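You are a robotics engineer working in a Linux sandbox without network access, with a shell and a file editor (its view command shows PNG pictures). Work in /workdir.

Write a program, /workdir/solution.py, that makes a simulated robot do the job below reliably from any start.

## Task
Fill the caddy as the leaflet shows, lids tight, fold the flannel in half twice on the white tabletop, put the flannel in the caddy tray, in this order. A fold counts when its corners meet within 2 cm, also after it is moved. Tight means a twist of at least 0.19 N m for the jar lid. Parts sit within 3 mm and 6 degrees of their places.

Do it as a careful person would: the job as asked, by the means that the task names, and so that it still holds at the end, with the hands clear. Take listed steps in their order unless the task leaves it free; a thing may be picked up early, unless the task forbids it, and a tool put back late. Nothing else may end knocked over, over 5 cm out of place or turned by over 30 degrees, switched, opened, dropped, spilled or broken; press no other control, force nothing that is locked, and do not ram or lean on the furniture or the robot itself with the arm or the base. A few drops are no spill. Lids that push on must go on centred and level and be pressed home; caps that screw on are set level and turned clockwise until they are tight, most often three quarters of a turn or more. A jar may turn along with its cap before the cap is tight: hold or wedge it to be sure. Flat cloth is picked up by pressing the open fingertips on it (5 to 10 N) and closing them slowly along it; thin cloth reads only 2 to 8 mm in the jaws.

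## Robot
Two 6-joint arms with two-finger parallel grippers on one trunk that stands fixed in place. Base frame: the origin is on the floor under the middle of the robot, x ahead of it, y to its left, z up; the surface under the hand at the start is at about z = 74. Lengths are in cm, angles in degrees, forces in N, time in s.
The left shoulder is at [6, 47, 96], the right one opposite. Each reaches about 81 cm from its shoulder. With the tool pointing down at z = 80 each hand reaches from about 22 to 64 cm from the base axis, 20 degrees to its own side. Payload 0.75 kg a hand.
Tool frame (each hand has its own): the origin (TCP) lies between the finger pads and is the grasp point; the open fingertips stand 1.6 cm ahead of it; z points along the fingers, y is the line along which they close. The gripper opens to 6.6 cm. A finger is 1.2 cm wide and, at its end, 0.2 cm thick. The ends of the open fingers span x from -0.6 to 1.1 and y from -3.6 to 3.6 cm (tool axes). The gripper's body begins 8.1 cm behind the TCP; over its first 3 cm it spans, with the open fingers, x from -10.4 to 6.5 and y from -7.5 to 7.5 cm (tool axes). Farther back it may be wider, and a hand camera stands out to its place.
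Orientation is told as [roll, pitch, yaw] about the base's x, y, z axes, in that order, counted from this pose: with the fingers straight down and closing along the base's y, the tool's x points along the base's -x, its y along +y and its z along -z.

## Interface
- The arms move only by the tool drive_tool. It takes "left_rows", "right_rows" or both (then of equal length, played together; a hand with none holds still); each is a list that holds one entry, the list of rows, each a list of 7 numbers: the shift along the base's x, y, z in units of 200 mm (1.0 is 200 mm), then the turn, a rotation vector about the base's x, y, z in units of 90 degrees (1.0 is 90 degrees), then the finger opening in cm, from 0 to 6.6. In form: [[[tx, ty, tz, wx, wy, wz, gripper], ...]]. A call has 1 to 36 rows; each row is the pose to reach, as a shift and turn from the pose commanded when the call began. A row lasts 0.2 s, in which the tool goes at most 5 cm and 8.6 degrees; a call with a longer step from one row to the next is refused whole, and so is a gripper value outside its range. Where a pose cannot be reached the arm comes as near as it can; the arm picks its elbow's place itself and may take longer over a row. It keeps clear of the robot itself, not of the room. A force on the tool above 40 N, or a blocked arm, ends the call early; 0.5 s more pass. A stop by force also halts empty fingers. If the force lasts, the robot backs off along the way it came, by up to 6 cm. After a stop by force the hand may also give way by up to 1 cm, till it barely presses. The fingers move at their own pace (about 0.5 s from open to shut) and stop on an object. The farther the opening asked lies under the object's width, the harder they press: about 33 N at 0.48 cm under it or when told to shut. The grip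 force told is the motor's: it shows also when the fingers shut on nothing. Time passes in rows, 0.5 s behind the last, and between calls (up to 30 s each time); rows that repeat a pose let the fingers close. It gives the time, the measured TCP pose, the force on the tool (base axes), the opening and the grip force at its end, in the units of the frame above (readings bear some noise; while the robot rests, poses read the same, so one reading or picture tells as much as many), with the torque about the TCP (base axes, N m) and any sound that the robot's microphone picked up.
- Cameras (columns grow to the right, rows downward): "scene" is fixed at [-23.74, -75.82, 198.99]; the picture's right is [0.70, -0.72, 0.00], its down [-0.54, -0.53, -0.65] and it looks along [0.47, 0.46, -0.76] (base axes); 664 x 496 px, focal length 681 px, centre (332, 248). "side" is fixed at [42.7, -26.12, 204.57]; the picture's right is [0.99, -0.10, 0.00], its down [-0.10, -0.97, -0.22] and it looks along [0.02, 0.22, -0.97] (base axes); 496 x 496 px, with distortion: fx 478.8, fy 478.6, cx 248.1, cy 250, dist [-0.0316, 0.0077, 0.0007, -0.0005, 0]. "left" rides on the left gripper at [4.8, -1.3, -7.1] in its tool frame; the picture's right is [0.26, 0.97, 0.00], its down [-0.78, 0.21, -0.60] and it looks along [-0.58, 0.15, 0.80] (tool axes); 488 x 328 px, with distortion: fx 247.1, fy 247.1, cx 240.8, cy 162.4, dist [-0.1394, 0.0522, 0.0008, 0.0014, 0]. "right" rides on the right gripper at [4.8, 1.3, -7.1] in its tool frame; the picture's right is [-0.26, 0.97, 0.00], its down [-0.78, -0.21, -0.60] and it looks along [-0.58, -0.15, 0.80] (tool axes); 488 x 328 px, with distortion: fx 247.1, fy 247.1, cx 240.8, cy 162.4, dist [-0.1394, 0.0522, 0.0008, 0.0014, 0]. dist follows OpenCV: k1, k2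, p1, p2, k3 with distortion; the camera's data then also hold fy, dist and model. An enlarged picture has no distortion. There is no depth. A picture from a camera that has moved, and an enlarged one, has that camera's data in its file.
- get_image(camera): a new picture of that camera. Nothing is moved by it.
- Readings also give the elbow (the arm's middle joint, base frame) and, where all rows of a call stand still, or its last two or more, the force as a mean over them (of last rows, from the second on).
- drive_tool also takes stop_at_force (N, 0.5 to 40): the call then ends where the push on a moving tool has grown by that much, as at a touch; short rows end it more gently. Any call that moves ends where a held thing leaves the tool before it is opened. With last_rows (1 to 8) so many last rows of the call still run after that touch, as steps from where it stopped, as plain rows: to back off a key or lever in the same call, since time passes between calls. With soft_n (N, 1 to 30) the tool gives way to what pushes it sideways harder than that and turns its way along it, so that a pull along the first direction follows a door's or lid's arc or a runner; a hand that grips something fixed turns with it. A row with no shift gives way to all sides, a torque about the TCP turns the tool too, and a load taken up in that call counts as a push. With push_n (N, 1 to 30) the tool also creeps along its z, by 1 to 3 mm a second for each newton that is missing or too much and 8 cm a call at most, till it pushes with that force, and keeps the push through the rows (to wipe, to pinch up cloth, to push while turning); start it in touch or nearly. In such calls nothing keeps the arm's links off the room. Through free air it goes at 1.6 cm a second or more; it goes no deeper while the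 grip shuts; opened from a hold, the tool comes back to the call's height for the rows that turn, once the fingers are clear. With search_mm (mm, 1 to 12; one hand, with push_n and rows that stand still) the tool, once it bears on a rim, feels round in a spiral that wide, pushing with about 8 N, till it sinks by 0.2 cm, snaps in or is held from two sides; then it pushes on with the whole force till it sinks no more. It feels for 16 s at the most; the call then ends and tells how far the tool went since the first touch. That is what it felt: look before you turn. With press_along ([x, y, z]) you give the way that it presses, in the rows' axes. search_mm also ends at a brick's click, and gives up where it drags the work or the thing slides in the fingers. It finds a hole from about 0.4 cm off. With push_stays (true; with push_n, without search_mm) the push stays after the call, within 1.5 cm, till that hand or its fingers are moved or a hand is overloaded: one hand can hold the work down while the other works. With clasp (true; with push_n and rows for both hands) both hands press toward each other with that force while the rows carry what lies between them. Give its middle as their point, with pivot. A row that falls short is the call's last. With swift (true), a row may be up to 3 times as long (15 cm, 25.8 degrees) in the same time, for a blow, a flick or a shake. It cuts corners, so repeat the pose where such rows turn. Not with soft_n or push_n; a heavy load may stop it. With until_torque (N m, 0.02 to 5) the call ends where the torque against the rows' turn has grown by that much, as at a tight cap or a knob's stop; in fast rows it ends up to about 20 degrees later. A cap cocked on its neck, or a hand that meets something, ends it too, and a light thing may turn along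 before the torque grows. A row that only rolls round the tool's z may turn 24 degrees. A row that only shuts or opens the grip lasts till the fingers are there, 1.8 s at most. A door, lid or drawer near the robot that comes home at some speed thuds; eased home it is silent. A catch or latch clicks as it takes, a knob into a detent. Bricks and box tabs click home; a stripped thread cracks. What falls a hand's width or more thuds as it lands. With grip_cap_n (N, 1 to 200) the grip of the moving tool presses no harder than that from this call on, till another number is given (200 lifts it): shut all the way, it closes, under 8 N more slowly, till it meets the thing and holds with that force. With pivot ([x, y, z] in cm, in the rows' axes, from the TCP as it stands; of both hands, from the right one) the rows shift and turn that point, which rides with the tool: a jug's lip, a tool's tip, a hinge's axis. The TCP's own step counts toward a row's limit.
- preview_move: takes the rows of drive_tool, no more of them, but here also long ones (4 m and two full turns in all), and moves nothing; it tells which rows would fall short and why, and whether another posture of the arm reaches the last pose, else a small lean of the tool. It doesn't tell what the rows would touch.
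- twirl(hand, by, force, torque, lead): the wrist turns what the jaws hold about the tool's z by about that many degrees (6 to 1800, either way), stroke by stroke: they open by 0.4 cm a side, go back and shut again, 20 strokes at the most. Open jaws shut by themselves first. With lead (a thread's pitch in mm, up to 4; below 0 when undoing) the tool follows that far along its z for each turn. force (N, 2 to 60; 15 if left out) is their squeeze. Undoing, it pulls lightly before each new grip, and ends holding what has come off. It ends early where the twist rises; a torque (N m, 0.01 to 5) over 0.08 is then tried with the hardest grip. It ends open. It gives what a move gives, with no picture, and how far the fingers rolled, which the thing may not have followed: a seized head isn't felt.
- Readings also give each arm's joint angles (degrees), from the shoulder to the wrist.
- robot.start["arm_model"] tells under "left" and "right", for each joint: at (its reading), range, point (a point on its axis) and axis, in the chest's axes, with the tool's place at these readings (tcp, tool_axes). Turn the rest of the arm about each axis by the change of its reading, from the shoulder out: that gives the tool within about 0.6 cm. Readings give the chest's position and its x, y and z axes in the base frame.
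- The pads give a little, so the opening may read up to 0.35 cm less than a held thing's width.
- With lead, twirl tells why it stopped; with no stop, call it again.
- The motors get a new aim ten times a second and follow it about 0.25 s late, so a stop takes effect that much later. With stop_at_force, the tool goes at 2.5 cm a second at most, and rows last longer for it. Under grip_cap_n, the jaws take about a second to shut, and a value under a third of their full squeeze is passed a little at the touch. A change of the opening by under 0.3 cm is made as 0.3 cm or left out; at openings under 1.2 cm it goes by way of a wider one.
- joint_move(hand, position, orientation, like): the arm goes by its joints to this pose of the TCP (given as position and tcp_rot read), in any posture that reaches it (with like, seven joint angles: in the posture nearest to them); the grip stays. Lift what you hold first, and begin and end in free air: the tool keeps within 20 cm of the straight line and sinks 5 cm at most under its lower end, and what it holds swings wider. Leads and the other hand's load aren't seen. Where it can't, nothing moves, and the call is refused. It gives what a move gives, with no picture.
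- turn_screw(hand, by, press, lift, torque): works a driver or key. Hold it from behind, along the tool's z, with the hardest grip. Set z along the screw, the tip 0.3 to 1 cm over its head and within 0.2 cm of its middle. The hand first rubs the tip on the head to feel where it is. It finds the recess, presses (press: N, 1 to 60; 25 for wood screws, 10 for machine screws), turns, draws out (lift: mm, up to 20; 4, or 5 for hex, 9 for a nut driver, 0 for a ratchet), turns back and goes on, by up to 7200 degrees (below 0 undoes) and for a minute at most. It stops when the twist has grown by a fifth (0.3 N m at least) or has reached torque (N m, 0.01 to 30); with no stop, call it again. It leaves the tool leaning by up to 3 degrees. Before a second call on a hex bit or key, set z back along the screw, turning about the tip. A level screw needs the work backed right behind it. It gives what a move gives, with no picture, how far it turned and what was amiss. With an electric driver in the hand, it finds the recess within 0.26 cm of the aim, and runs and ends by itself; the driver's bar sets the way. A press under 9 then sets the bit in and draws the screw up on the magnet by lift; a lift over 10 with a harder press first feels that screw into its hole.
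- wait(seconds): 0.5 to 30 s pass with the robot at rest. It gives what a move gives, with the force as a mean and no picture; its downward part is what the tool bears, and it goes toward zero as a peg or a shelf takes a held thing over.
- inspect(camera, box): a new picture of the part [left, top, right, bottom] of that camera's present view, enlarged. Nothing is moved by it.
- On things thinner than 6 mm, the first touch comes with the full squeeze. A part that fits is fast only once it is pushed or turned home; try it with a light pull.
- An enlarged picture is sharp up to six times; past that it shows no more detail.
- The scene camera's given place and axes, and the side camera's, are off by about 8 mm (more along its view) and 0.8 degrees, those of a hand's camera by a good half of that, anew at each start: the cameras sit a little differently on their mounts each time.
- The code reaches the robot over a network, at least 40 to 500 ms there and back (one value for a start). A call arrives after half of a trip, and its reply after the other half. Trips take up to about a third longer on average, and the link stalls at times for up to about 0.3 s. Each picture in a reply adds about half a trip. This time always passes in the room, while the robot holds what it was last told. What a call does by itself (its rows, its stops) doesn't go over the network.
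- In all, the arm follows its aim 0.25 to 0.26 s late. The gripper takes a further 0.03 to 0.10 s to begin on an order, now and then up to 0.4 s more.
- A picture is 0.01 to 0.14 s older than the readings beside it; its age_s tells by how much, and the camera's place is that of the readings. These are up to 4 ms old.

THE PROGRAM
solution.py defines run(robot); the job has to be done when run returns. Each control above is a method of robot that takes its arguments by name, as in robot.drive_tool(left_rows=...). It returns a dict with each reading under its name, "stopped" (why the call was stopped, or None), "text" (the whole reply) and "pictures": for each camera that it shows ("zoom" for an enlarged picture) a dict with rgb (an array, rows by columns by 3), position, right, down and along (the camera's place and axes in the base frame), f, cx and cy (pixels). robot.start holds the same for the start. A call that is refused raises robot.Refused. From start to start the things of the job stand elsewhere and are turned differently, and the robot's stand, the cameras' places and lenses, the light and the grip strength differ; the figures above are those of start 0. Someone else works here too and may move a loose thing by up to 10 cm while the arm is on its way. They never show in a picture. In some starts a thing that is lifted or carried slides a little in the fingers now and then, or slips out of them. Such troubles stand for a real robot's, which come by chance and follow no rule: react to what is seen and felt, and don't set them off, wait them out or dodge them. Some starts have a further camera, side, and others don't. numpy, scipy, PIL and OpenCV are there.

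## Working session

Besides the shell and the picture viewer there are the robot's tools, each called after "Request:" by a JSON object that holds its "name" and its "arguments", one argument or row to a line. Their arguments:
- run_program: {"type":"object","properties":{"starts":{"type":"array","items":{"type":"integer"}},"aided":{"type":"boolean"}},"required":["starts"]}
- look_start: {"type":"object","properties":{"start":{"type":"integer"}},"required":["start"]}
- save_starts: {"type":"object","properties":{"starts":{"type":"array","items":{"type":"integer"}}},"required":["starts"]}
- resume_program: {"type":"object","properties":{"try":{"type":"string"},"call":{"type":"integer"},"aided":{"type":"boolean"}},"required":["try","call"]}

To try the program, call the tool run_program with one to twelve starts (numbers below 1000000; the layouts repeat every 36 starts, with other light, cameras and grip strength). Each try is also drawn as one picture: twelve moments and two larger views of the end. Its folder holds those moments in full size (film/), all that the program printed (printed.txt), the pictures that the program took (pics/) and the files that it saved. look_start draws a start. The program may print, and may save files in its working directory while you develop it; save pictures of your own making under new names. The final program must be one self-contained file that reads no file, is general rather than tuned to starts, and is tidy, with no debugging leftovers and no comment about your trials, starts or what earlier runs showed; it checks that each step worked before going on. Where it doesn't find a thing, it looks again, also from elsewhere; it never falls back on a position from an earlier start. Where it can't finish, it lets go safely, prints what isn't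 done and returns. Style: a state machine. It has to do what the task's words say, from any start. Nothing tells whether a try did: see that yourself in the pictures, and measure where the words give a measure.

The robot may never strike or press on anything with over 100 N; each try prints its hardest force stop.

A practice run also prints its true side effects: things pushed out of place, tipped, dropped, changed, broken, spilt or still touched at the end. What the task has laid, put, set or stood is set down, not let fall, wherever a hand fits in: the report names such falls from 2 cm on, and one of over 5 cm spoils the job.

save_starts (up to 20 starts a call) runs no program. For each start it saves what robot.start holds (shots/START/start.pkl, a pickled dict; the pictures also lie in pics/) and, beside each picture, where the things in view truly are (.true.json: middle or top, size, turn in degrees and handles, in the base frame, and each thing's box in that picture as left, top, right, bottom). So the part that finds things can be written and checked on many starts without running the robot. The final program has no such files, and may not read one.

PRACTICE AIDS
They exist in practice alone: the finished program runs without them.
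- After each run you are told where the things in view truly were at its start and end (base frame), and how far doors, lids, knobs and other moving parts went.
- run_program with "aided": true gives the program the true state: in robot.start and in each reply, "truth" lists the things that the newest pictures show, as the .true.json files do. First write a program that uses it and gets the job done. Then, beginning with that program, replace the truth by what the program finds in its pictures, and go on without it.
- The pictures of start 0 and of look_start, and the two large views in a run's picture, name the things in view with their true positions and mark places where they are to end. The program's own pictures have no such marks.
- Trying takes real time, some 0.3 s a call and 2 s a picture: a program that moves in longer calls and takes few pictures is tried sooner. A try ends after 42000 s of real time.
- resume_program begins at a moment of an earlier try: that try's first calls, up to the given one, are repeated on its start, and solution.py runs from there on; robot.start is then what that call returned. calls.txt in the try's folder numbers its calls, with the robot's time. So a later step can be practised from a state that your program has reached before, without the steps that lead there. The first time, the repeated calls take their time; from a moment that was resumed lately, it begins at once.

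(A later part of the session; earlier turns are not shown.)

Request:
{"name": "resume_program", "arguments": {
  "try": "147_start7228",
  "call": 495,
  "aided": true
}}

```text
start 7228: the program ran to its end; ended at 880 s after 19 calls; force stops 0; side effects: none; picture: runs/150_start7228/film.png
truly, at the start (base frame, cm): caddy middle [46.0, -28.0, 75.5], turned -111.0 degrees; soaking jar middle [43.9, 39.5, 76.8], turned 95.0 degrees; ring sieve middle [40.6, 51.8, 76.3], turned -97.0 degrees; silver wash bottle middle [42.0, 24.0, 78.5], turned -130.0 degrees; eye loupe middle [28.2, 22.4, 76.2], turned -179.0 degrees; ring brush middle [44.7, 29.5, 78.5], turned -63.0 degrees; jar lid middle [33.4, 38.3, 74.7], turned -66.0 degrees; bottle cap middle [29.0, 14.8, 75.0], turned -98.0 degrees; flannel middle [46.7, 4.6, 74.2], its own corners [[30.2, 17.1, 74.1], [33.7, -11.3, 74.3], [63.2, -8.0, 74.1], [59.8, 20.5, 74.1]], 97% lying open; white tabletop top [56.2, 7.5, 74.0], turned -90.0 degrees; caddy tray top [50.3, -29.7, 74.8], turned -111.0 degrees
truly, at the end (base frame, cm): caddy middle [45.9, -28.1, 75.5], turned -111.0 degrees; soaking jar middle [38.9, -18.6, 77.6], turned -155.0 degrees; silver wash bottle middle [34.4, -24.4, 79.3], turned 122.0 degrees; eye loupe middle [32.0, -30.6, 77.0], turned 129.0 degrees; ring brush middle [37.9, -29.2, 79.4], turned -67.0 degrees; jar lid middle [38.9, -18.6, 80.0], turned -87.0 degrees; bottle cap middle [34.4, -24.4, 83.4], turned -123.0 degrees; flannel middle [45.9, 1.9, 74.2], its own corners [[60.9, -3.6, 74.1], [31.5, -6.1, 74.1], [31.5, -6.4, 74.3], [61.2, -4.3, 74.3]], 52% lying open; white tabletop top [56.2, 7.5, 74.0], turned -90.0 degrees; caddy tray top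 [50.2, -29.7, 74.8], turned -111.0 degrees; leaflet middle [77.6, -6.9, 87.3], turned -92.0 degrees
```

Request:
{"name": "resume_program", "arguments": {
  "try": "147_start7228",
  "call": 495,
  "aided": true
}}

```text
start 7228: the program ran to its end; ended at 880 s after 19 calls; force stops 0; side effects: none; picture: runs/151_start7228/film.png
truly, at the start (base frame, cm): caddy middle [46.0, -28.0, 75.5], turned -111.0 degrees; soaking jar middle [43.9, 39.5, 76.8], turned 95.0 degrees; ring sieve middle [40.6, 51.8, 76.3], turned -97.0 degrees; silver wash bottle middle [42.0, 24.0, 78.5], turned -130.0 degrees; eye loupe middle [28.2, 22.4, 76.2], turned -179.0 degrees; ring brush middle [44.7, 29.5, 78.5], turned -63.0 degrees; jar lid middle [33.4, 38.3, 74.7], turned -66.0 degrees; bottle cap middle [29.0, 14.8, 75.0], turned -98.0 degrees; flannel middle [46.7, 4.6, 74.2], its own corners [[30.2, 17.1, 74.1], [33.7, -11.3, 74.3], [63.2, -8.0, 74.1], [59.8, 20.5, 74.1]], 97% lying open; white tabletop top [56.2, 7.5, 74.0], turned -90.0 degrees; caddy tray top [50.3, -29.7, 74.8], turned -111.0 degrees
truly, at the end (base frame, cm): caddy middle [45.9, -28.1, 75.5], turned -111.0 degrees; soaking jar middle [38.9, -18.6, 77.6], turned -155.0 degrees; silver wash bottle middle [34.4, -24.4, 79.3], turned 122.0 degrees; eye loupe middle [32.0, -30.6, 77.0], turned 129.0 degrees; ring brush middle [37.9, -29.2, 79.4], turned -67.0 degrees; jar lid middle [38.9, -18.6, 80.0], turned -87.0 degrees; bottle cap middle [34.4, -24.4, 83.4], turned -123.0 degrees; flannel middle [45.9, 1.9, 74.2], its own corners [[60.9, -3.6, 74.1], [31.5, -6.2, 74.1], [31.5, -6.5, 74.3], [61.2, -4.2, 74.3]], 52% lying open; white tabletop top [56.2, 7.5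, 74.0], turned -90.0 degrees; caddy tray top [50.2, -29.7, 74.8], turned -111.0 degrees; leaflet middle [77.6, -6.9, 87.3], turned -92.0 degrees
```

Request:
{"name": "resume_program", "arguments": {
  "try": "147_start7203",
  "call": 521,
  "aided": true
}}

```text
start 7203: the program ran to its end; ended at 993 s after 53 calls; force stops 0; side effects: none; picture: runs/152_start7203/film.png
truly, at the start (base frame, cm): caddy middle [41.8, -29.3, 75.5], turned -23.0 degrees; soaking jar middle [48.2, 29.2, 76.8], turned -158.0 degrees; ring sieve middle [60.0, 41.0, 76.3], turned 7.0 degrees; silver wash bottle middle [27.0, 12.1, 78.5], turned 128.0 degrees; eye loupe middle [34.7, 34.4, 76.2], turned -81.0 degrees; ring brush middle [29.8, 41.8, 78.5], turned -53.0 degrees; jar lid middle [46.7, 53.1, 74.7], turned 41.0 degrees; bottle cap middle [40.8, 40.8, 75.0], turned 143.0 degrees; flannel middle [50.0, 5.5, 74.2], its own corners [[34.7, 19.3, 74.1], [35.7, -9.2, 74.3], [65.3, -8.5, 74.1], [64.4, 20.2, 74.1]], 97% lying open; white tabletop top [56.2, 7.5, 74.0], turned -90.0 degrees; caddy tray top [43.5, -25.0, 74.8], turned -23.0 degrees
truly, at the end (base frame, cm): caddy middle [41.8, -29.3, 75.5], turned -23.0 degrees; soaking jar middle [31.9, -36.1, 77.6], turned 95.0 degrees; silver wash bottle middle [37.9, -40.6, 79.3], turned 53.0 degrees; eye loupe middle [43.9, -43.2, 77.0], turned -78.0 degrees; ring brush middle [42.7, -37.3, 79.3], turned 86.0 degrees; jar lid middle [31.9, -36.1, 80.0], turned 121.0 degrees; bottle cap middle [37.9, -40.6, 83.4], turned 69.0 degrees; flannel middle [43.5, -26.2, 75.2], its own corners [[46.2, -35.8, 74.9], [47.5, -34.9, 75.6], [47.5, -34.8, 75.2], [46.6, -36.1, 75.0]], 27% lying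 open; white tabletop top [56.2, 7.5, 74.0], turned -90.0 degrees; caddy tray top [43.6, -25.0, 74.8], turned -23.0 degrees
done
```

Request:
{"name": "resume_program", "arguments": {
  "try": "147_start7203",
  "call": 521,
  "aided": true
}}

```text
start 7203: the program ran to its end; ended at 999 s after 57 calls; force stops 0; side effects: none; picture: runs/153_start7203/film.png
truly, at the start (base frame, cm): caddy middle [41.8, -29.3, 75.5], turned -23.0 degrees; soaking jar middle [48.2, 29.2, 76.8], turned -158.0 degrees; ring sieve middle [60.0, 41.0, 76.3], turned 7.0 degrees; silver wash bottle middle [27.0, 12.1, 78.5], turned 128.0 degrees; eye loupe middle [34.7, 34.4, 76.2], turned -81.0 degrees; ring brush middle [29.8, 41.8, 78.5], turned -53.0 degrees; jar lid middle [46.7, 53.1, 74.7], turned 41.0 degrees; bottle cap middle [40.8, 40.8, 75.0], turned 143.0 degrees; flannel middle [50.0, 5.5, 74.2], its own corners [[34.7, 19.3, 74.1], [35.7, -9.2, 74.3], [65.3, -8.5, 74.1], [64.4, 20.2, 74.1]], 97% lying open; white tabletop top [56.2, 7.5, 74.0], turned -90.0 degrees; caddy tray top [43.5, -25.0, 74.8], turned -23.0 degrees
truly, at the end (base frame, cm): caddy middle [41.8, -29.3, 75.5], turned -23.0 degrees; soaking jar middle [31.9, -36.1, 77.6], turned 95.0 degrees; silver wash bottle middle [37.9, -40.6, 79.3], turned 53.0 degrees; eye loupe middle [43.9, -43.2, 77.0], turned -78.0 degrees; ring brush middle [42.7, -37.3, 79.3], turned 86.0 degrees; jar lid middle [31.9, -36.1, 80.0], turned 121.0 degrees; bottle cap middle [37.9, -40.6, 83.4], turned 69.0 degrees; flannel middle [43.6, -25.7, 75.2], its own corners [[46.3, -35.2, 74.9], [46.5, -34.7, 75.6], [47.3, -34.6, 75.3], [46.8, -35.6, 75.0]], 27% lying open; white tabletop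 top [56.2, 7.5, 74.0], turned -90.0 degrees; caddy tray top [43.6, -25.0, 74.8], turned -23.0 degrees
done
```

```bash
cd /workdir; grep -E "^X|X [0-9f]|VAR|CRASH|TROUBLE|tray|SEEN" runs/15[0-3]_*/debug.txt -h | cut -c1-200
```

```text
VAR {'force': 4}
SEEN 5 1 [ 46.7   1.9 -90.1] [30.1 14.9 29.9 14.8] [1. 1. 1. 1.] true gaps [0.4 0.8]
X level 0.33 4.92 [-8.9  8.7 15.7]
X 1 z 0.01 5.03 [ 7.4 -2.5 -6.6] moved [0. 0. 0.] None
X 2 z 0.01 5.03 [ 5.9 -3.  -7.6] moved [ 0.  -0.2  0. ] None
X 3 z -0.0 5.03 [ 7.3 -2.2 -7.6] moved [ 0.05 -0.45  0.  ] None
X 4 z 0.4 5.02 [ 8.4 -0.9 -8.4] moved [ 0.1 -1.2  0. ] None
VAR {'force': 6.5}
SEEN 5 1 [ 46.7   1.9 -90.1] [30.1 14.9 29.9 14.8] [1. 1. 1. 1.] true gaps [0.4 0.8]
X level 0.33 4.92 [-9.   8.7 15.7]
X 1 z 0.01 5.02 [ 6.7 -1.4 -5.2] moved [0. 0. 0.] None
X 2 z 0.01 5.02 [ 5.9 -1.  -4.8] moved [0. 0. 0.] None
X 3 z 0.0 5.03 [ 3.4 -1.5 -5.2] moved [ 0.1 -1.1  0. ] None
X 4 z 0.35 5.02 [ 8.5 -0.7 -8.3] moved [ 0.1 -1.3  0. ] None
VAR {'off': ([0, 9], [6, 0])}
SEEN 3 2 [44.   6.4  7.5] [15.4 14.6 15.7 14.8] [1.  0.8 0.6 1. ] true spread 1.52 x [-0.2  0.3  0.  -0.2] y [ 0.6  0.7 -0.8 -0.5]
X 1 side [7.23 6.22 5.58 4.21] along [-1.27 -0.31  1.8   2.69] z [4.  3.3 2.5 2.6]
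X 4 side [7.36 6.81 8.16 7.92] along [-1.76 -0.99 -0.36 -0.15] z [1.7 1.2 1.4 1.6]
X 6 side [7.89 7.75 9.24 9.04] along [-3.05 -2.88 -2.42 -2.12] z [1.1 0.7 1.1 1.3]
X 8 side [8.   7.97 9.39 9.28] along [-5.42 -4.98 -4.16 -3.9 ] z [1.  0.5 0.4 0.7]
X 10 side [7.97 8.02 9.38 9.4 ] along [-7.11 -6.48 -6.07 -5.75] z [1.2 0.6 0.7 0.9]
X 13 side [ 8.78  8.61 10.01  9.75] along [-6.92 -7.06 -6.56 -6.13] z [4.2 3.9 3.5 3.2]
X 16 side [8.29 8.2  9.69 9.48] along [-7.62 -7.58 -7.11 -6.59] z [1.6 1.2 1.  0.9]
X 99 side [8.08 8.08 9.53 9.41] along [-9.42 -9.42 -9.05 -8.56] z [1.6 1.2 1.  0.9]
 | tray SPREAD 1.73 along 7.4 7.3 7.0 6.5 side 7.6 7.5 9.0 8.9 z 1.6
SEEN 53 2 [ 43.  -25.7 -25.4] [14.8 14.6 15.7 14.5] [1.  1.  0.9 1. ] true spread 1.73 x [ 0.3  0.2 -0.  -0.5] y [ 0.7  0.8 -0.8 -0.7]
VAR {'ln': ([3, 9], [-15, 0]), 'flip': -45}
SEEN 3 2 [44.   6.4  7.5] [15.4 14.6 15.7 14.8] [1.  0.8 0.6 1. ] true spread 1.52 x [-0.2  0.3  0.  -0.2] y [ 0.6  0.7 -0.8 -0.5]
X flip -45 side [4.43 3.89 4.86 4.84] along [-2.23 -0.92 -0.67  0.31] z [5.1 4.2 4.  4.7]
X flip -15.0 side [7.33 6.95 8.35 7.82] along [-3.76 -2.84 -1.8  -0.5 ] z [8.5 7.3 7.1 7.3]
X 1 side [7.29 6.87 8.28 7.79] along [-3.65 -2.83 -1.79 -0.61] z [5.2 4.  3.8 4. ]
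X 4 side [7.52 7.1  8.32 7.57] along [-3.41 -2.58 -0.71  0.36] z [2.7 1.6 1.3 1.5]
X 6 side [7.73 7.18 8.71 8.47] along [-3.2  -2.43 -1.88 -1.67] z [1.6 0.4 0.4 0.9]
X 8 side [7.93 7.34 8.72 8.61] along [-4.81 -4.67 -3.95 -3.69] z [1.4 0.2 0.1 0.5]
X 10 side [7.84 7.33 8.63 8.43] along [-6.84 -6.52 -5.98 -5.68] z [2.  0.5 0.4 0.7]
X 13 side [8.76 8.37 9.47 9.2 ] along [-4.4  -5.32 -5.02 -4.37] z [1.4 1.3 1.1 0.9]
X 16 side [8.38 7.98 9.04 8.86] along [-6.66 -7.36 -7.15 -6.54] z [1.6 1.3 1.  0.9]
X 99 side [8.22 7.86 9.07 8.89] along [-8.39 -9.   -8.96 -8.35] z [1.6 1.3 1.  0.9]
 | tray SPREAD 1.23 along 6.4 7.1 7.0 6.4 side 7.8 7.4 8.5 8.3 z 1.6
SEEN 57 2 [ 43.  -25.2 -26.9] [14.9 14.6 15.2 14.5] [1. 1. 1. 1.] true spread 1.23 x [-0.3  0.3  0.3 -0.3] y [ 0.2  0.6 -0.5 -0.3]
```

```bash
cd /workdir && wc -l src/* && cat src/72_touch* src/75_folding*
```

```text
    16 src/00_head.py
    92 src/10_geometry.py
    48 src/15_kinematics.py
   250 src/20_arm.py
   225 src/30_view.py
   114 src/35_caddy.py
   123 src/37_parts.py
   142 src/40_eyes.py
   134 src/50_bench.py
   117 src/55_scout.py
   175 src/60_handling.py
   126 src/62_fitting.py
   100 src/70_outline.py
   257 src/72_touch.py
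   186 src/75_folding.py
   129 src/77_stowing.py
   189 src/90_job.py
  2423 total
# ---------------------------------------------------------------- fingertips on cloth

def fingertips_at(rotation, point):
    return frame(rotation, point - rotation @ TIP)


def resting_at(rotation, point):
    """The hand's pose with the lower edge of its fingertips on the point's level."""
    return fingertips_at(rotation, point + 0.6 * abs(rotation[2, 0]) * UP)


def spatula_at(way, point, width, lean):
    """The hand lies low, pointing along a way, with its lower fingertip at the point."""
    rotation = hand_rotation(heading(way) + math.pi / 2, math.radians(lean), heading(way))
    return fingertips_at(rotation, point + (width / 2 + 0.15) * rotation[:, 1] * np.sign(rotation[2, 1]))


def between(knots, counts):
    """Even steps from each knot to the next, so many each time; the last knot is the last step."""
    return np.vstack([np.linspace(a, b, count, endpoint=False) for a, b, count in zip(knots, knots[1:], counts)]
                     + [knots[-1]])


def lay_track(rotation, end, way, knots, counts):
    """Poses that lay hanging cloth along a way, so many from each knot (distance before the end, height, lean) on."""
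    return [fingertips_at(turn(np.cross(-way, UP) * math.radians(lean)) @ rotation, end - before * way + height * UP)
            for before, height, lean in between(knots, counts)]


class Toucher:
    """Finds the flannel, and lands on it, drags, pinches and lays it."""

    MARGINS = ((36, 1.5), (30, 0.8), (20, 0.3))

    def __init__(self, rig, eyes, bench, scout):
        self.rig, self.eyes, self.bench, self.scout = rig, eyes, bench, scout

    def border_from_above(self, places, level):
        points = [np.zeros((0, 3))]
        for x, y in places:
            arms = self.rig.arms if y > -6 else self.rig.arms[::-1]
            view = self.scout.overlook(arms[0], x, y, 30.0) or self.scout.overlook(arms[1], x, y, 30.0)
            if view:
                points.append(cloth_border(view, level))
        return np.vstack(points)

    def find(self, expected, level=TABLE_Z + 0.2):
        """The flannel's outline; it is looked for where it is expected, then all over the table."""
        guess, seen = expected, 0.0
        for attempt in range(4):
            (x, y), reach = guess.middle[:2], np.ptp(guess.corners[:, 0]) / 2
            places = [(x - 1, y)] if reach < 10 and not attempt else [(x - 0.7 * reach, y), (x + 0.55 * reach, y)]
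            points = self.border_from_above(places, level)
            if len(points) < 60 or attempt == 2:
                points = self.border_from_above([(30, 12), (43, 12), (55, 12), (40, 38), (42, -22)], level)
            if len(points) >= 60:
                corners, seen = fit_sides(box_around(points, expected.forward), points)
                guess = Outline(corners)
                spy_outline(self, guess, seen, points)  #dbg
                if seen.min() > 0.3 and seen.mean() > 0.68 and guess.sides.min() > 0.4 * SHEET:
                    return guess
        raise Trouble("the flannel's outline is not in sight")

    def look_down(self, arm, outline, sides, depth=SHEET):
        """The outline, corrected by what the hand's camera shows of these sides, within that depth of the first."""
        points = cloth_border(self.eyes.look(arm.side), outline.corners[0, 2])
        points = points[(points - outline.spot(sides[0], 0.0)) @ outline.inward(sides[0]) < depth]
        corners, seen = fit_sides(outline.corners, points, (3.5, 2.0, 0.8, 0.4))
        dbg('DOWN', arm.side, seen, length(corners - outline.corners))  #dbg
        if seen[list(sides)].min() < 0.06:
            raise Trouble("the flannel is not where it was")
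        return Outline(corners)

    def fits(self, poses, cloth, elbow, gap):
        """Whether the hands reach their poses ({arm: poses}), and they and the cloth's points keep clear of things."""
        obstacles, to_caddy = self.bench.obstacles(), inverse(self.eyes.caddy)
        return (all((np.abs(carry(to_caddy, point)[:2]) - CADDY_HALF).max() > gap / 2 for point in cloth)
                and all(arm.reaches(pose, elbow, 125.0) for arm in poses for pose in poses[arm])
                and all(hand_gap(carry(inverse(pose), obstacles), 6.0) > gap
                        and self.bench.room_gap(pose) > -4 * (pose[0, 3] > 45) for arm in poses for pose in poses[arm]))

    def first_fit(self, options, demands, purpose, margins=MARGINS):
        """The first option with room for the hands and the cloth; demands(option) gives their poses and points."""
        for elbow, gap in margins:
            for option in options:
                if self.fits(*demands(option), elbow, gap):
                    return option
        raise Trouble(f"there is no room to {purpose}")

    def come_over(self, goals, grip=None):
        """Bring the hands to poses above the flannel, passing over the caddy's things."""
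        rig = self.rig
        if len(goals) == 1:
            self.scout.park(rig.other(*goals))
        low = {arm: shifted(arm.pose, (Scout.TRAVEL_Z - arm.place[2]) * UP) for arm in goals
               if arm.place[2] < Scout.TRAVEL_Z - 1}
        if low:
            rig.move_all(low)
        rig.move_all({arm: shifted(pose, max(Scout.TRAVEL_Z - pose[2, 3], 0) * UP) for arm, pose in goals.items()},
                     4.0, grip)

    def land(self, places, width, force, pulls=None):
        """Set the open fingertips down at their places ({arm: (rotation, point)}) and bear on them.

        Returns the commands that keep up the force, and the points touched.
        """
        rig = self.rig
        poses = {arm: resting_at(*place) for arm, place in places.items()}
        rig.move_all({arm: shifted(pose, 2.5 * UP) for arm, pose in poses.items()}, grip=width)
        rig.move_all({arm: shifted(pose, 0.9 * UP) for arm, pose in poses.items()}, 1.0)
        for height in (0.8, 0.7, 0.6):
            if max(length((arm.place - pose[:3, 3])[:2]) for arm, pose in poses.items()) > 0.07:
                rig.follow({arm: arm.line(shifted(pose, height * UP), 1.0, least=3) for arm, pose in poses.items()})
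        paths = {arm: arm.line(pose, 0.3, least=3) for arm, pose in poses.items()}
        down = {arm: arm.commands(path) for arm, path in paths.items()}
        self.play({arm: rows + [arm.pressing(rows[-1], f) for f in (2, 4, 5)] for arm, rows in down.items()})
        touched, commands = {}, {}
        for arm, (rotation, point) in places.items():
            point = at_height(point, arm.lowest)
            touched[arm] = point + (pulls[arm] if pulls else 0)
            here, there = (arm.joints_for(resting_at(rotation, p)) for p in (point, touched[arm]))
            middle, half = arm.slack(here)
            base = here + middle + half * np.sign(paths[arm][-1] - paths[arm][0])
            commands[arm] = [arm.pressing(base + (there - here) * part, f)
                             for part, f in ((0.5, 5), (1, 5), (1, (5 + force) / 2), (1, force))]
        self.play(commands)
        return {arm: rows[-1] for arm, rows in commands.items()}, touched

    def play(self, commands, grips=None):
        stop = self.rig.play(commands, grips)
        if stop:
            raise Trouble(stop)

    def shut(self, hold, rows=2):
        """Close the fingers slowly, each step taking that many rows, while the arms keep their commands."""
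        for _ in range(4):
            widths = {arm: np.append(np.repeat(np.arange(min(arm.grip, arm.width + 0.1) - 0.33, 0.2, -0.33), rows),
                                     [0.0] * 3) for arm in hold}
            count = max(len(some) for some in widths.values())
            if not self.rig.play({arm: [hold[arm]] * count for arm in hold}, widths):
                return

    def rise(self, hold, height):
        """Ease the force off and lift the hands straight up."""
        paths = {arm: arm.commands(arm.line(shifted(arm.pose, (height + 0.1) * UP), max(0.4, height / 4), least=3))
                 for arm in hold}
        self.play({arm: list(np.linspace(hold[arm], path[0], 4)[1:-1]) + path for arm, path in paths.items()})

    def spatula(self, way, point, width, lean):
        """The low-lying hand's pose, steeper than that lean where the robot's own platform is close behind it."""
        while lean > 30 and self.bench.room_gap(spatula_at(way, at_height(point - 0.4 * way, TABLE_Z), width, lean)) < -8:
            lean -= 1
        return spatula_at(way, point, width, lean)

    def slip_under(self, arm, way, points, width, lean, force=0.0):
        """Slide the lower fingertip along the table through the points, and close on the cloth that lies on it."""
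        rig = self.rig

        def pose(point, z, opening=width, leaning=lean):
            return self.spatula(way, at_height(point, z), opening, leaning)

        rig.move(arm, pose(points[0], TABLE_Z + 8, leaning=lean - 6), pose(points[0], TABLE_Z + 1.2), grip=width)
        rig.follow({arm: arm.line(pose(points[0], TABLE_Z + 0.6), 1.0, least=3)})
        rig.press(arm, pose(points[0], TABLE_Z - 0.15), 4.0, 0.3)
        level = arm.lowest
        steps = between(points, np.ceil(length(np.diff(points, axis=0)) / 0.42).astype(int))
        commands = arm.commands([arm.joints_for(pose(step, level)) for step in steps])
        forces = np.interp((steps - steps[0]) @ way, (2.0, 3.5), (force, -1.0))
        stop = rig.play({arm: [arm.pressing(*row) for row in zip(commands, forces)] + commands[-1:]})
        dbg('SLID', arm.side, arm.force, pose(points[-1], level)[:3, 3] - arm.place)  #dbg
        spy_slide(self, arm)  #dbg
        if stop or length(pose(points[-1], level)[:3, 3] - arm.place) > 2.0:
            raise Trouble("the fingertip does not slide on the table")
        parts = np.linspace(1, 0, 9)[1:]
        commands = arm.commands([arm.joints_for(pose(points[-1], level + 0.45 - 0.3 * part, part * width,
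                                                     49 + (lean - 49) * part)) for part in parts])
        if rig.play({arm: commands + commands[-1:] * 2}, {arm: parts * width}):
            self.shut({arm: commands[-1]})
        dbg('SCOOP', arm.side, level - TABLE_Z, arm.width)  #dbg

    def drag(self, outline, goal, hands, width, stretch=0.0):
        """Slide the flannel to a goal; hands: {arm: (x, y, yaw, lean)} in the flannel's own axes."""
        begin, end = table_values(outline.pose), table_values(goal.pose)
        end[2] = begin[2] + math.degrees(wrap(math.radians(end[2] - begin[2])))

        def track(arm, option, count, level=outline.corners[0, 2]):
            (x, y, yaw, lean), (twist, more, share) = hands[arm], option
            rotation = hand_rotation(math.radians(yaw + twist), math.radians(lean + more))
            return [table_pose(*(begin + (end - begin) * part))
                    @ resting_at(rotation, np.array([x, share * y + np.sign(y) * stretch * part, level - TABLE_Z]))
                    for part in np.linspace(0, 1, count)]

        def effort(option):
            return abs(option[0]) / 30 + option[1] / 10 + 6 * (1 - option[2])

        options = list(itertools.product((0, -25, 25, -50, 50, -90, 90), (0, 10, 20, 30), (1.0, 0.65)))
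        tracks = [{option: track(arm, option, 5) for option in options} for arm in hands]
        usable = [[option for option in options if self.fits({arm: some[option]}, [], *self.MARGINS[-1])]
                  for arm, some in zip(hands, tracks)]
        choices = ([some[option] for some, option in zip(tracks, choice)] + [choice] for choice in
                   sorted(itertools.product(*usable), key=lambda choice: sum(map(effort, choice))))
        choices = [choice for choice in itertools.islice(choices, 400) if len(hands) == 1 or all(
            hand_gap(carry(inverse(one) @ other, HAND_SKIN), width) > 1.0 for one, other in zip(*choice[:2]))]
        chosen = dict(zip(hands, self.first_fit(choices, lambda choice: (dict(zip(hands, choice)), []),
                                                "drag the flannel")[-1]))
        dbg('DRAG', begin, end, list(chosen.values()))  #dbg
        first = {arm: track(arm, option, 1)[0] for arm, option in chosen.items()}
        self.come_over(first, width)
        _, touched = self.land({arm: (pose[:3, :3], at_height(carry(pose, TIP), outline.corners[0, 2]))
                                for arm, pose in first.items()}, width, 5.0)
        count = 8 + int(length(end[:2] - begin[:2]) / 1.5 + abs(end[2] - begin[2]) / 7)
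        commands = {arm: [arm.pressing(command, 4.5) for command in
                          arm.commands([arm.joints_for(pose) for pose in track(arm, option, count, touched[arm][2])])]
                    for arm, option in chosen.items()}
        self.play(commands)
        self.rise({arm: rows[-1] for arm, rows in commands.items()}, 4.0)

    def strip_off(self, arm, middle):
        """Draw the part in a hand off the flannel, which the other hand holds back in case it clings."""
        other, way = self.rig.other(arm), unit(at_height(arm.place, TABLE_Z) - middle)
        outward = other.bearing(middle)
        places = [(hand_rotation(outward + twist, math.radians(15), outward), middle - back * toward(outward))
                  for back in (0, 3, 6, 9) for twist in np.radians([0, -30, 30])]
        places = [place for place in places
                  if hand_gap(carry(inverse(resting_at(*place)) @ arm.pose, HAND_SKIN), Arm.OPEN) > 4.0]
        place = self.first_fit(places, lambda place: ({other: [resting_at(*place)]}, []), "hold the flannel back")
        self.scout.travel(other, shifted(resting_at(*place), 5 * UP))
        hold, _ = self.land({other: place}, 4.0, 16.0)
        self.rig.move(arm, shifted(arm.pose, 0.6 * UP), shifted(arm.pose, 1.5 * UP + 4 * way), pace=0.6, touching=True)
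        spy_strip(self, arm)  #dbg
        self.rise(hold, 5.0)
        self.scout.park(other)

    def lay(self, tracks, way):
        """Lay what hangs from the hands along their tracks, open the fingers and lift them off."""
        rig = self.rig
        rig.follow({arm: arm.line(track[0], 1.5) + [arm.joints_for(pose) for pose in track]
                    for arm, track in tracks.items()})
        widths = [1, 2, 3, 4, 5, 6, 6]
        rig.play({arm: arm.commands([arm.joints_for(shifted(track[-1], width * (0.1 * UP + 0.35 * way)))
                                     for width in widths]) for arm, track in tracks.items()},
                 dict.fromkeys(tracks, widths))
        rig.move_all({arm: shifted(arm.pose, 7 * UP + 1.5 * way) for arm in tracks}, 1.5)

    def put_down(self):
        """Lower cloth that is still in the fingers onto what lies below, let go and draw the fingers out."""
        holding = [arm for arm in self.rig.arms if arm.grip < 0.5]
        if holding:
            over_caddy = min((np.abs(carry(inverse(self.eyes.caddy), arm.tip)[:2]) - CADDY_HALF).max()
                             for arm in holding) < 8
            drop = max(min(arm.tip[2] for arm in holding) - TABLE_Z - (4.0 if over_caddy else 1.0), 0)
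            self.rig.play({arm: arm.commands(arm.line(shifted(arm.pose, -drop * UP), 1.2)) for arm in holding},
                          stop_at_force=15)
            self.rig.play({arm: [arm.q + arm.lag] * 3 for arm in holding}, dict.fromkeys(holding, [0.7, 1.4, 2.0]))
        low = [arm for arm in self.rig.arms if arm.tip[2] < TABLE_Z + 5]
        if low:
            self.rig.move_all({arm: shifted(arm.pose, 2.2 * UP - 4 * arm.pose[:3, 2]) for arm in low}, 1.0)
# ---------------------------------------------------------------- folding the flannel

AHEAD = np.array([1.0, 0.0, 0.0])
ASIDE = np.array([0.0, 1.0, 0.0])
HALF_SHEET = SHEET / 2


def edge_rotation(inward, lean, camera_inside):
    """The fingers close along an edge of the flannel and lean toward its inside."""
    return hand_rotation(heading(-inward if camera_inside else inward), math.radians(lean), heading(inward))


class Folder(Toucher):
    """Makes the first fold by pinching up the middle line, and the second by turning one end over like a page."""

    LINES = np.arange(1.0, 24.0, 1.0)
    STRIP_X = 46.5
    # The way of the strip's end while it is turned over. For the left hand, then for the right one: how far the
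    # fingertips are from the far end, their height, the hand's lean to its own side, and how far it trails.
    LIFTED = (28.7, 6.5, 60, 50, 28.4, 5.6, 8, 38)
    DRAWN = (21.0, 10.8, 60, 35, 22.0, 10.0, 8, 15)
    RISING = (DRAWN, (17.0, 10.8, 60, 0, 17.0, 10.0, 18, 0), (12.5, 8.9, 59, -25, 12.2, 7.9, 23, 0))
    SINKING = (RISING[-1], (9.0, 7.3, 58, -42, 8.7, 6.3, 26, 0), (3.2, 2.6, 54, -80, 4.2, 2.2, 30, 0),
               (2.2, 0.8, 50, -90, 3.2, 0.8, 30, 0))

    def sheet_place(self):
        """Where the open flannel is to lie for the first fold."""
        def demands(sheet):
            pinches = {arm: resting_at(edge_rotation(sheet.inward(side), 14, False), sheet.spot(side, 2.5))
                       for arm, side in zip(self.rig.arms, (LEFT, RIGHT))}
            tracks = self.sheet_tracks(sheet, {arm: carry(pose, TIP) for arm, pose in pinches.items()})
            sweep = sheet.middle - 5 * AHEAD + 16.7 * with_height(circle(24), 0.0)
            return ({arm: [pinches[arm], *tracks[arm][::-4], *tracks[arm][:2]] for arm in tracks},
                    np.vstack([sheet.border, sweep]))

        options = [Outline.placed(x, y, 0, SHEET, SHEET) for y in self.LINES for x in (42.0, 40.4)]
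        return self.first_fit(options, demands, "fold the flannel")

    def spread(self, sheet, goal):
        """Draw the open flannel to its place by the near corners, stretching it flat."""
        x, y = 3.0 - sheet.depth / 2, sheet.sides[NEAR] / 2 - 2.5
        self.drag(sheet, goal, {self.rig.left: (x, y, -90, 10), self.rig.right: (x, -y, 90, 10)}, 2.0,
                  float(np.clip((SHEET - sheet.sides[NEAR]) / 2 + 0.3, 0.3, 1.3)))

    def sheet_tracks(self, sheet, held):
        hang, apart = HALF_SHEET - 1.7, length(held[self.rig.left] - held[self.rig.right])
        knots = [(hang + 7, hang + 3.5, 20), (hang + 7, hang + 0.5, 14), (hang + 5.5, hang - 1.5, 10),
                 (hang - 1, hang - 3, 3), (6, 5.5, 0), (1.5, 0.3, 0), (0, 0.3, 0)]
        end = sheet.middle - 12 * AHEAD
        return {arm: lay_track(edge_rotation(-sign * ASIDE, 14, False),
                               at_height(end + sign * apart / 2 * ASIDE, held[arm][2] + 0.35), -AHEAD, knots,
                               (1, 2, 6, 7, 7, 1))
                for arm, sign in zip(self.rig.arms, (1, -1))}

    def fold_sheet(self, sheet):
        """The first fold: each hand pinches up one end of the middle line. Returns where the strip should lie."""
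        left, right = self.rig.arms
        sides = {left: LEFT, right: RIGHT}
        self.come_over({arm: resting_at(edge_rotation(sheet.inward(side), 14, False), sheet.spot(side, 2.5) + 13 * UP)
                        for arm, side in sides.items()}, 4.0)
        spots = {arm: self.look_down(arm, sheet, (side, NEAR, FAR)).spot(side, 2.5) for arm, side in sides.items()}
        outward = {arm: unit(spots[arm] - spots[self.rig.other(arm)]) for arm in spots}
        rotations = {arm: edge_rotation(-outward[arm], 14, False) for arm in spots}
        hold, held = self.land({arm: (rotations[arm], spots[arm] + 0.1 * UP) for arm in spots}, 4.0, 7.0,
                               {arm: 0.3 * outward[arm] for arm in spots})
        self.shut(hold)
        dbg('PINCH1', left.width, right.width)  #dbg
        self.check_layers(2, left, right)
        self.rig.move_all({arm: resting_at(rotations[arm], held[arm] + (HALF_SHEET + 1.8) * UP) for arm in held}, 1.5)
        self.check_layers(2, left, right)
        tracks = self.sheet_tracks(sheet, held)
        self.rig.move_all({arm: track[0] for arm, track in tracks.items()}, 1.5)
        self.lay({arm: track[1:] for arm, track in tracks.items()}, -AHEAD)
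        return Outline.placed(sheet.middle[0] - 6.3, sheet.middle[1], 0, HALF_SHEET, SHEET)

    @staticmethod
    def check_layers(layers, *arms):
        if not all(0.03 + 0.055 * layers < arm.width < 0.05 * layers + 0.28 for arm in arms):
            raise Trouble("the fingers do not hold the flannel as meant")

    @staticmethod
    def entry(strip):
        """The right hand's heading, and its fingertip's way in under the raised end and along to the open corners."""
        corner, along, across = strip.corners[1], strip.inward(RIGHT), strip.inward(NEAR)
        return unit(along - 0.1 * across), np.array([corner + a * along + c * across
                                                      for a, c in ((-0.6, 7.2), (2, 6.8), (3, 8), (3, 11.7))])

    def page_poses(self, strip, knot):
        """Both hands with the strip's near end in their fingers, at a knot of its way to the far end."""
        left, right = self.rig.arms
        corner, back = at_height(strip.corners[3], TABLE_Z), strip.inward(LEFT)
        across = np.cross(UP, back)
        return {left: fingertips_at(edge_rotation(across, knot[2], True) @ rot_z(math.radians(knot[3])),
                                    corner + knot[0] * back + knot[1] * UP - 12.5 * across),
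                right: fingertips_at(turn(across * math.radians(knot[7])) @ edge_rotation(-across, knot[6], False),
                                     corner + knot[4] * back + knot[5] * UP - 2.4 * across)}

    def page_demands(self, strip):
        turning = [self.page_poses(strip, knot) for knot in (*self.RISING, *self.SINKING)]
        turning.append({arm: shifted(pose, -4.5 * strip.inward(LEFT)) for arm, pose in turning[-1].items()})
        return {arm: [both[arm] for both in turning] for arm in self.rig.arms}

    def drawn_back(self, strip):
        """The places to which the strip may be drawn back, so that both hands reach its far end."""
        return [Outline(strip.corners + (strip.spot(LEFT, 0.0)[0] - x) * strip.inward(LEFT))
                for x in (51, 49.5, 48, 46.5, 45)]

    def strip_place(self):
        """Where the strip is to lie, lengthwise and with its fold on the left, for the second fold."""
        def demands(strip):
            way, points = self.entry(strip)
            poses = self.page_demands(self.drawn_back(strip)[-2])
            poses[self.rig.right] += [self.spatula(way, point, Arm.OPEN, 54) for point in points[::3]]
            return poses, strip.border

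        options = [Outline.placed(self.STRIP_X, y, -90, HALF_SHEET, SHEET) for y in self.LINES - 1]
        return self.first_fit(options, demands, "fold the flannel again")

    def turn_strip(self, strip, goal):
        self.drag(strip, goal, {self.rig.left: (0, 8, 0, 28), self.rig.right: (0, -11, 90, 18)}, 1.5, 0.35)

    def take_end(self, strip):
        """Take both layers of the strip's near end by their faces; returns the strip as last seen.

        The left hand gets under the first fold and raises it, so that the right one can get under the open corners.
        Its fingertip slides partly toward the robot, for straight ahead it would dig into the table.
        """
        rig, (left, right) = self.rig, self.rig.arms
        along, across = strip.inward(RIGHT), strip.inward(NEAR)
        self.come_over({left: spatula_at(across, strip.corners[1] + 4 * along + 14 * UP, 5.0, 24),
                        right: spatula_at(along, strip.corners[2] + 4 * across + 14 * UP, 5.0, 24)}, 5.0)
        strip = self.look_down(left, strip, (RIGHT, NEAR, FAR))
        spy_fold(self, 'begin')  #dbg
        along, across = strip.inward(RIGHT), strip.inward(NEAR)
        points = strip.corners[1] + np.array([[8.5, -1.2], [6.0, 1.2], [2.2, 2.6], [3.7, 3.5]]) @ [along, across]
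        self.slip_under(left, across, points[:3], 5.0, 58, 1.5)
        spy_fold(self, 'grip', left)  #dbg
        self.check_layers(2, left)
        rig.move(left, spatula_at(across, at_height(points[3], TABLE_Z + 5.5), 0.0, 52), pace=1.0)
        spy_fold(self, 'ramp', left)  #dbg
        self.slip_under(right, *self.entry(strip), Arm.OPEN, 54)
        spy_fold(self, 'clamp', right)  #dbg
        self.check_layers(2, left, right)
        return strip

    def turn_page(self, strip, knots, counts):
        left, right = self.rig.arms
        poses = [self.page_poses(strip, knot) for knot in between(knots, counts)[1:]]
        self.rig.follow({arm: [arm.joints_for(both[arm]) for both in poses] for arm in (left, right)}, touching=True)
        self.check_layers(2, left, right)

    def fold_strip(self, strip):
        """The second fold. Returns where the packet should lie."""
        rig, right = self.rig, self.rig.right
        strip = self.take_end(strip)
        rig.move_all(self.page_poses(strip, self.LIFTED), 1.0, touching=True)
        strip = self.first_fit(self.drawn_back(strip), lambda option: (self.page_demands(option), []),
                               "turn the flannel's end over", ((42, -1.0), (30, -1.0), (12, -3.0)))
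        rig.move_all(self.page_poses(strip, self.DRAWN), 1.0, touching=True)
        spy_fold(self, 'back')  #dbg
        self.turn_page(strip, self.RISING, (6, 5))
        strip = self.look_down(right, strip, (LEFT, FAR), 9.0)
        spy_fold(self, 'seen', strip)  #dbg
        rig.move_all(self.page_poses(strip, self.SINKING[0]), 0.8, touching=True)
        self.turn_page(strip, self.SINKING, (4, 8, 4))
        spy_fold(self, 'laid', self.page_poses(strip, self.SINKING[-1]))  #dbg
        self.let_page_go(-strip.inward(LEFT))
        spy_fold(self, 'end')  #dbg
        return Outline.placed(*strip.spot(LEFT, HALF_SHEET / 2)[:2], math.degrees(heading(-strip.inward(LEFT))),
                              HALF_SHEET, HALF_SHEET)

    def let_page_go(self, along):
        """The left hand draws its finger out sideways; the right one opens, tips its corners over and pats them."""
        rig, (left, right) = self.rig, self.rig.arms
        aside, begin = np.cross(UP, along), left.pose
        upper, widths = begin[:3, 1] * np.sign(begin[2, 1]), [1.0, 1.5] + [2.0] * 7
        rig.play({left: left.commands([left.joints_for(shifted(begin, width / 2 * upper + 0.7 * max(k - 2, 0) * aside))
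                                       for k, width in enumerate(widths)])}, {left: widths})
        spy_fold(self, 'L')  #dbg
        begin, widths = right.pose, [1, 2, 3, 4, 5, 6]
        poses = [shifted(begin, 0.25 * min(k, 5) * UP + 0.5 * (k + 1) * along) for k in range(9)]
        poses += [shifted(begin, height * UP + 4.7 * along - 0.3 * aside) for height in (0.9, 0.5, 0.1, 0.1, 0.7, 1.5)]
        rig.play({right: right.commands([right.joints_for(pose) for pose in poses])}, {right: widths})
        spy_fold(self, 'R')  #dbg
        rig.move_all({arm: shifted(arm.pose, 7 * UP + sign * 2 * aside - along)
                      for arm, sign in ((left, 1), (right, -1))}, 1.5)
```

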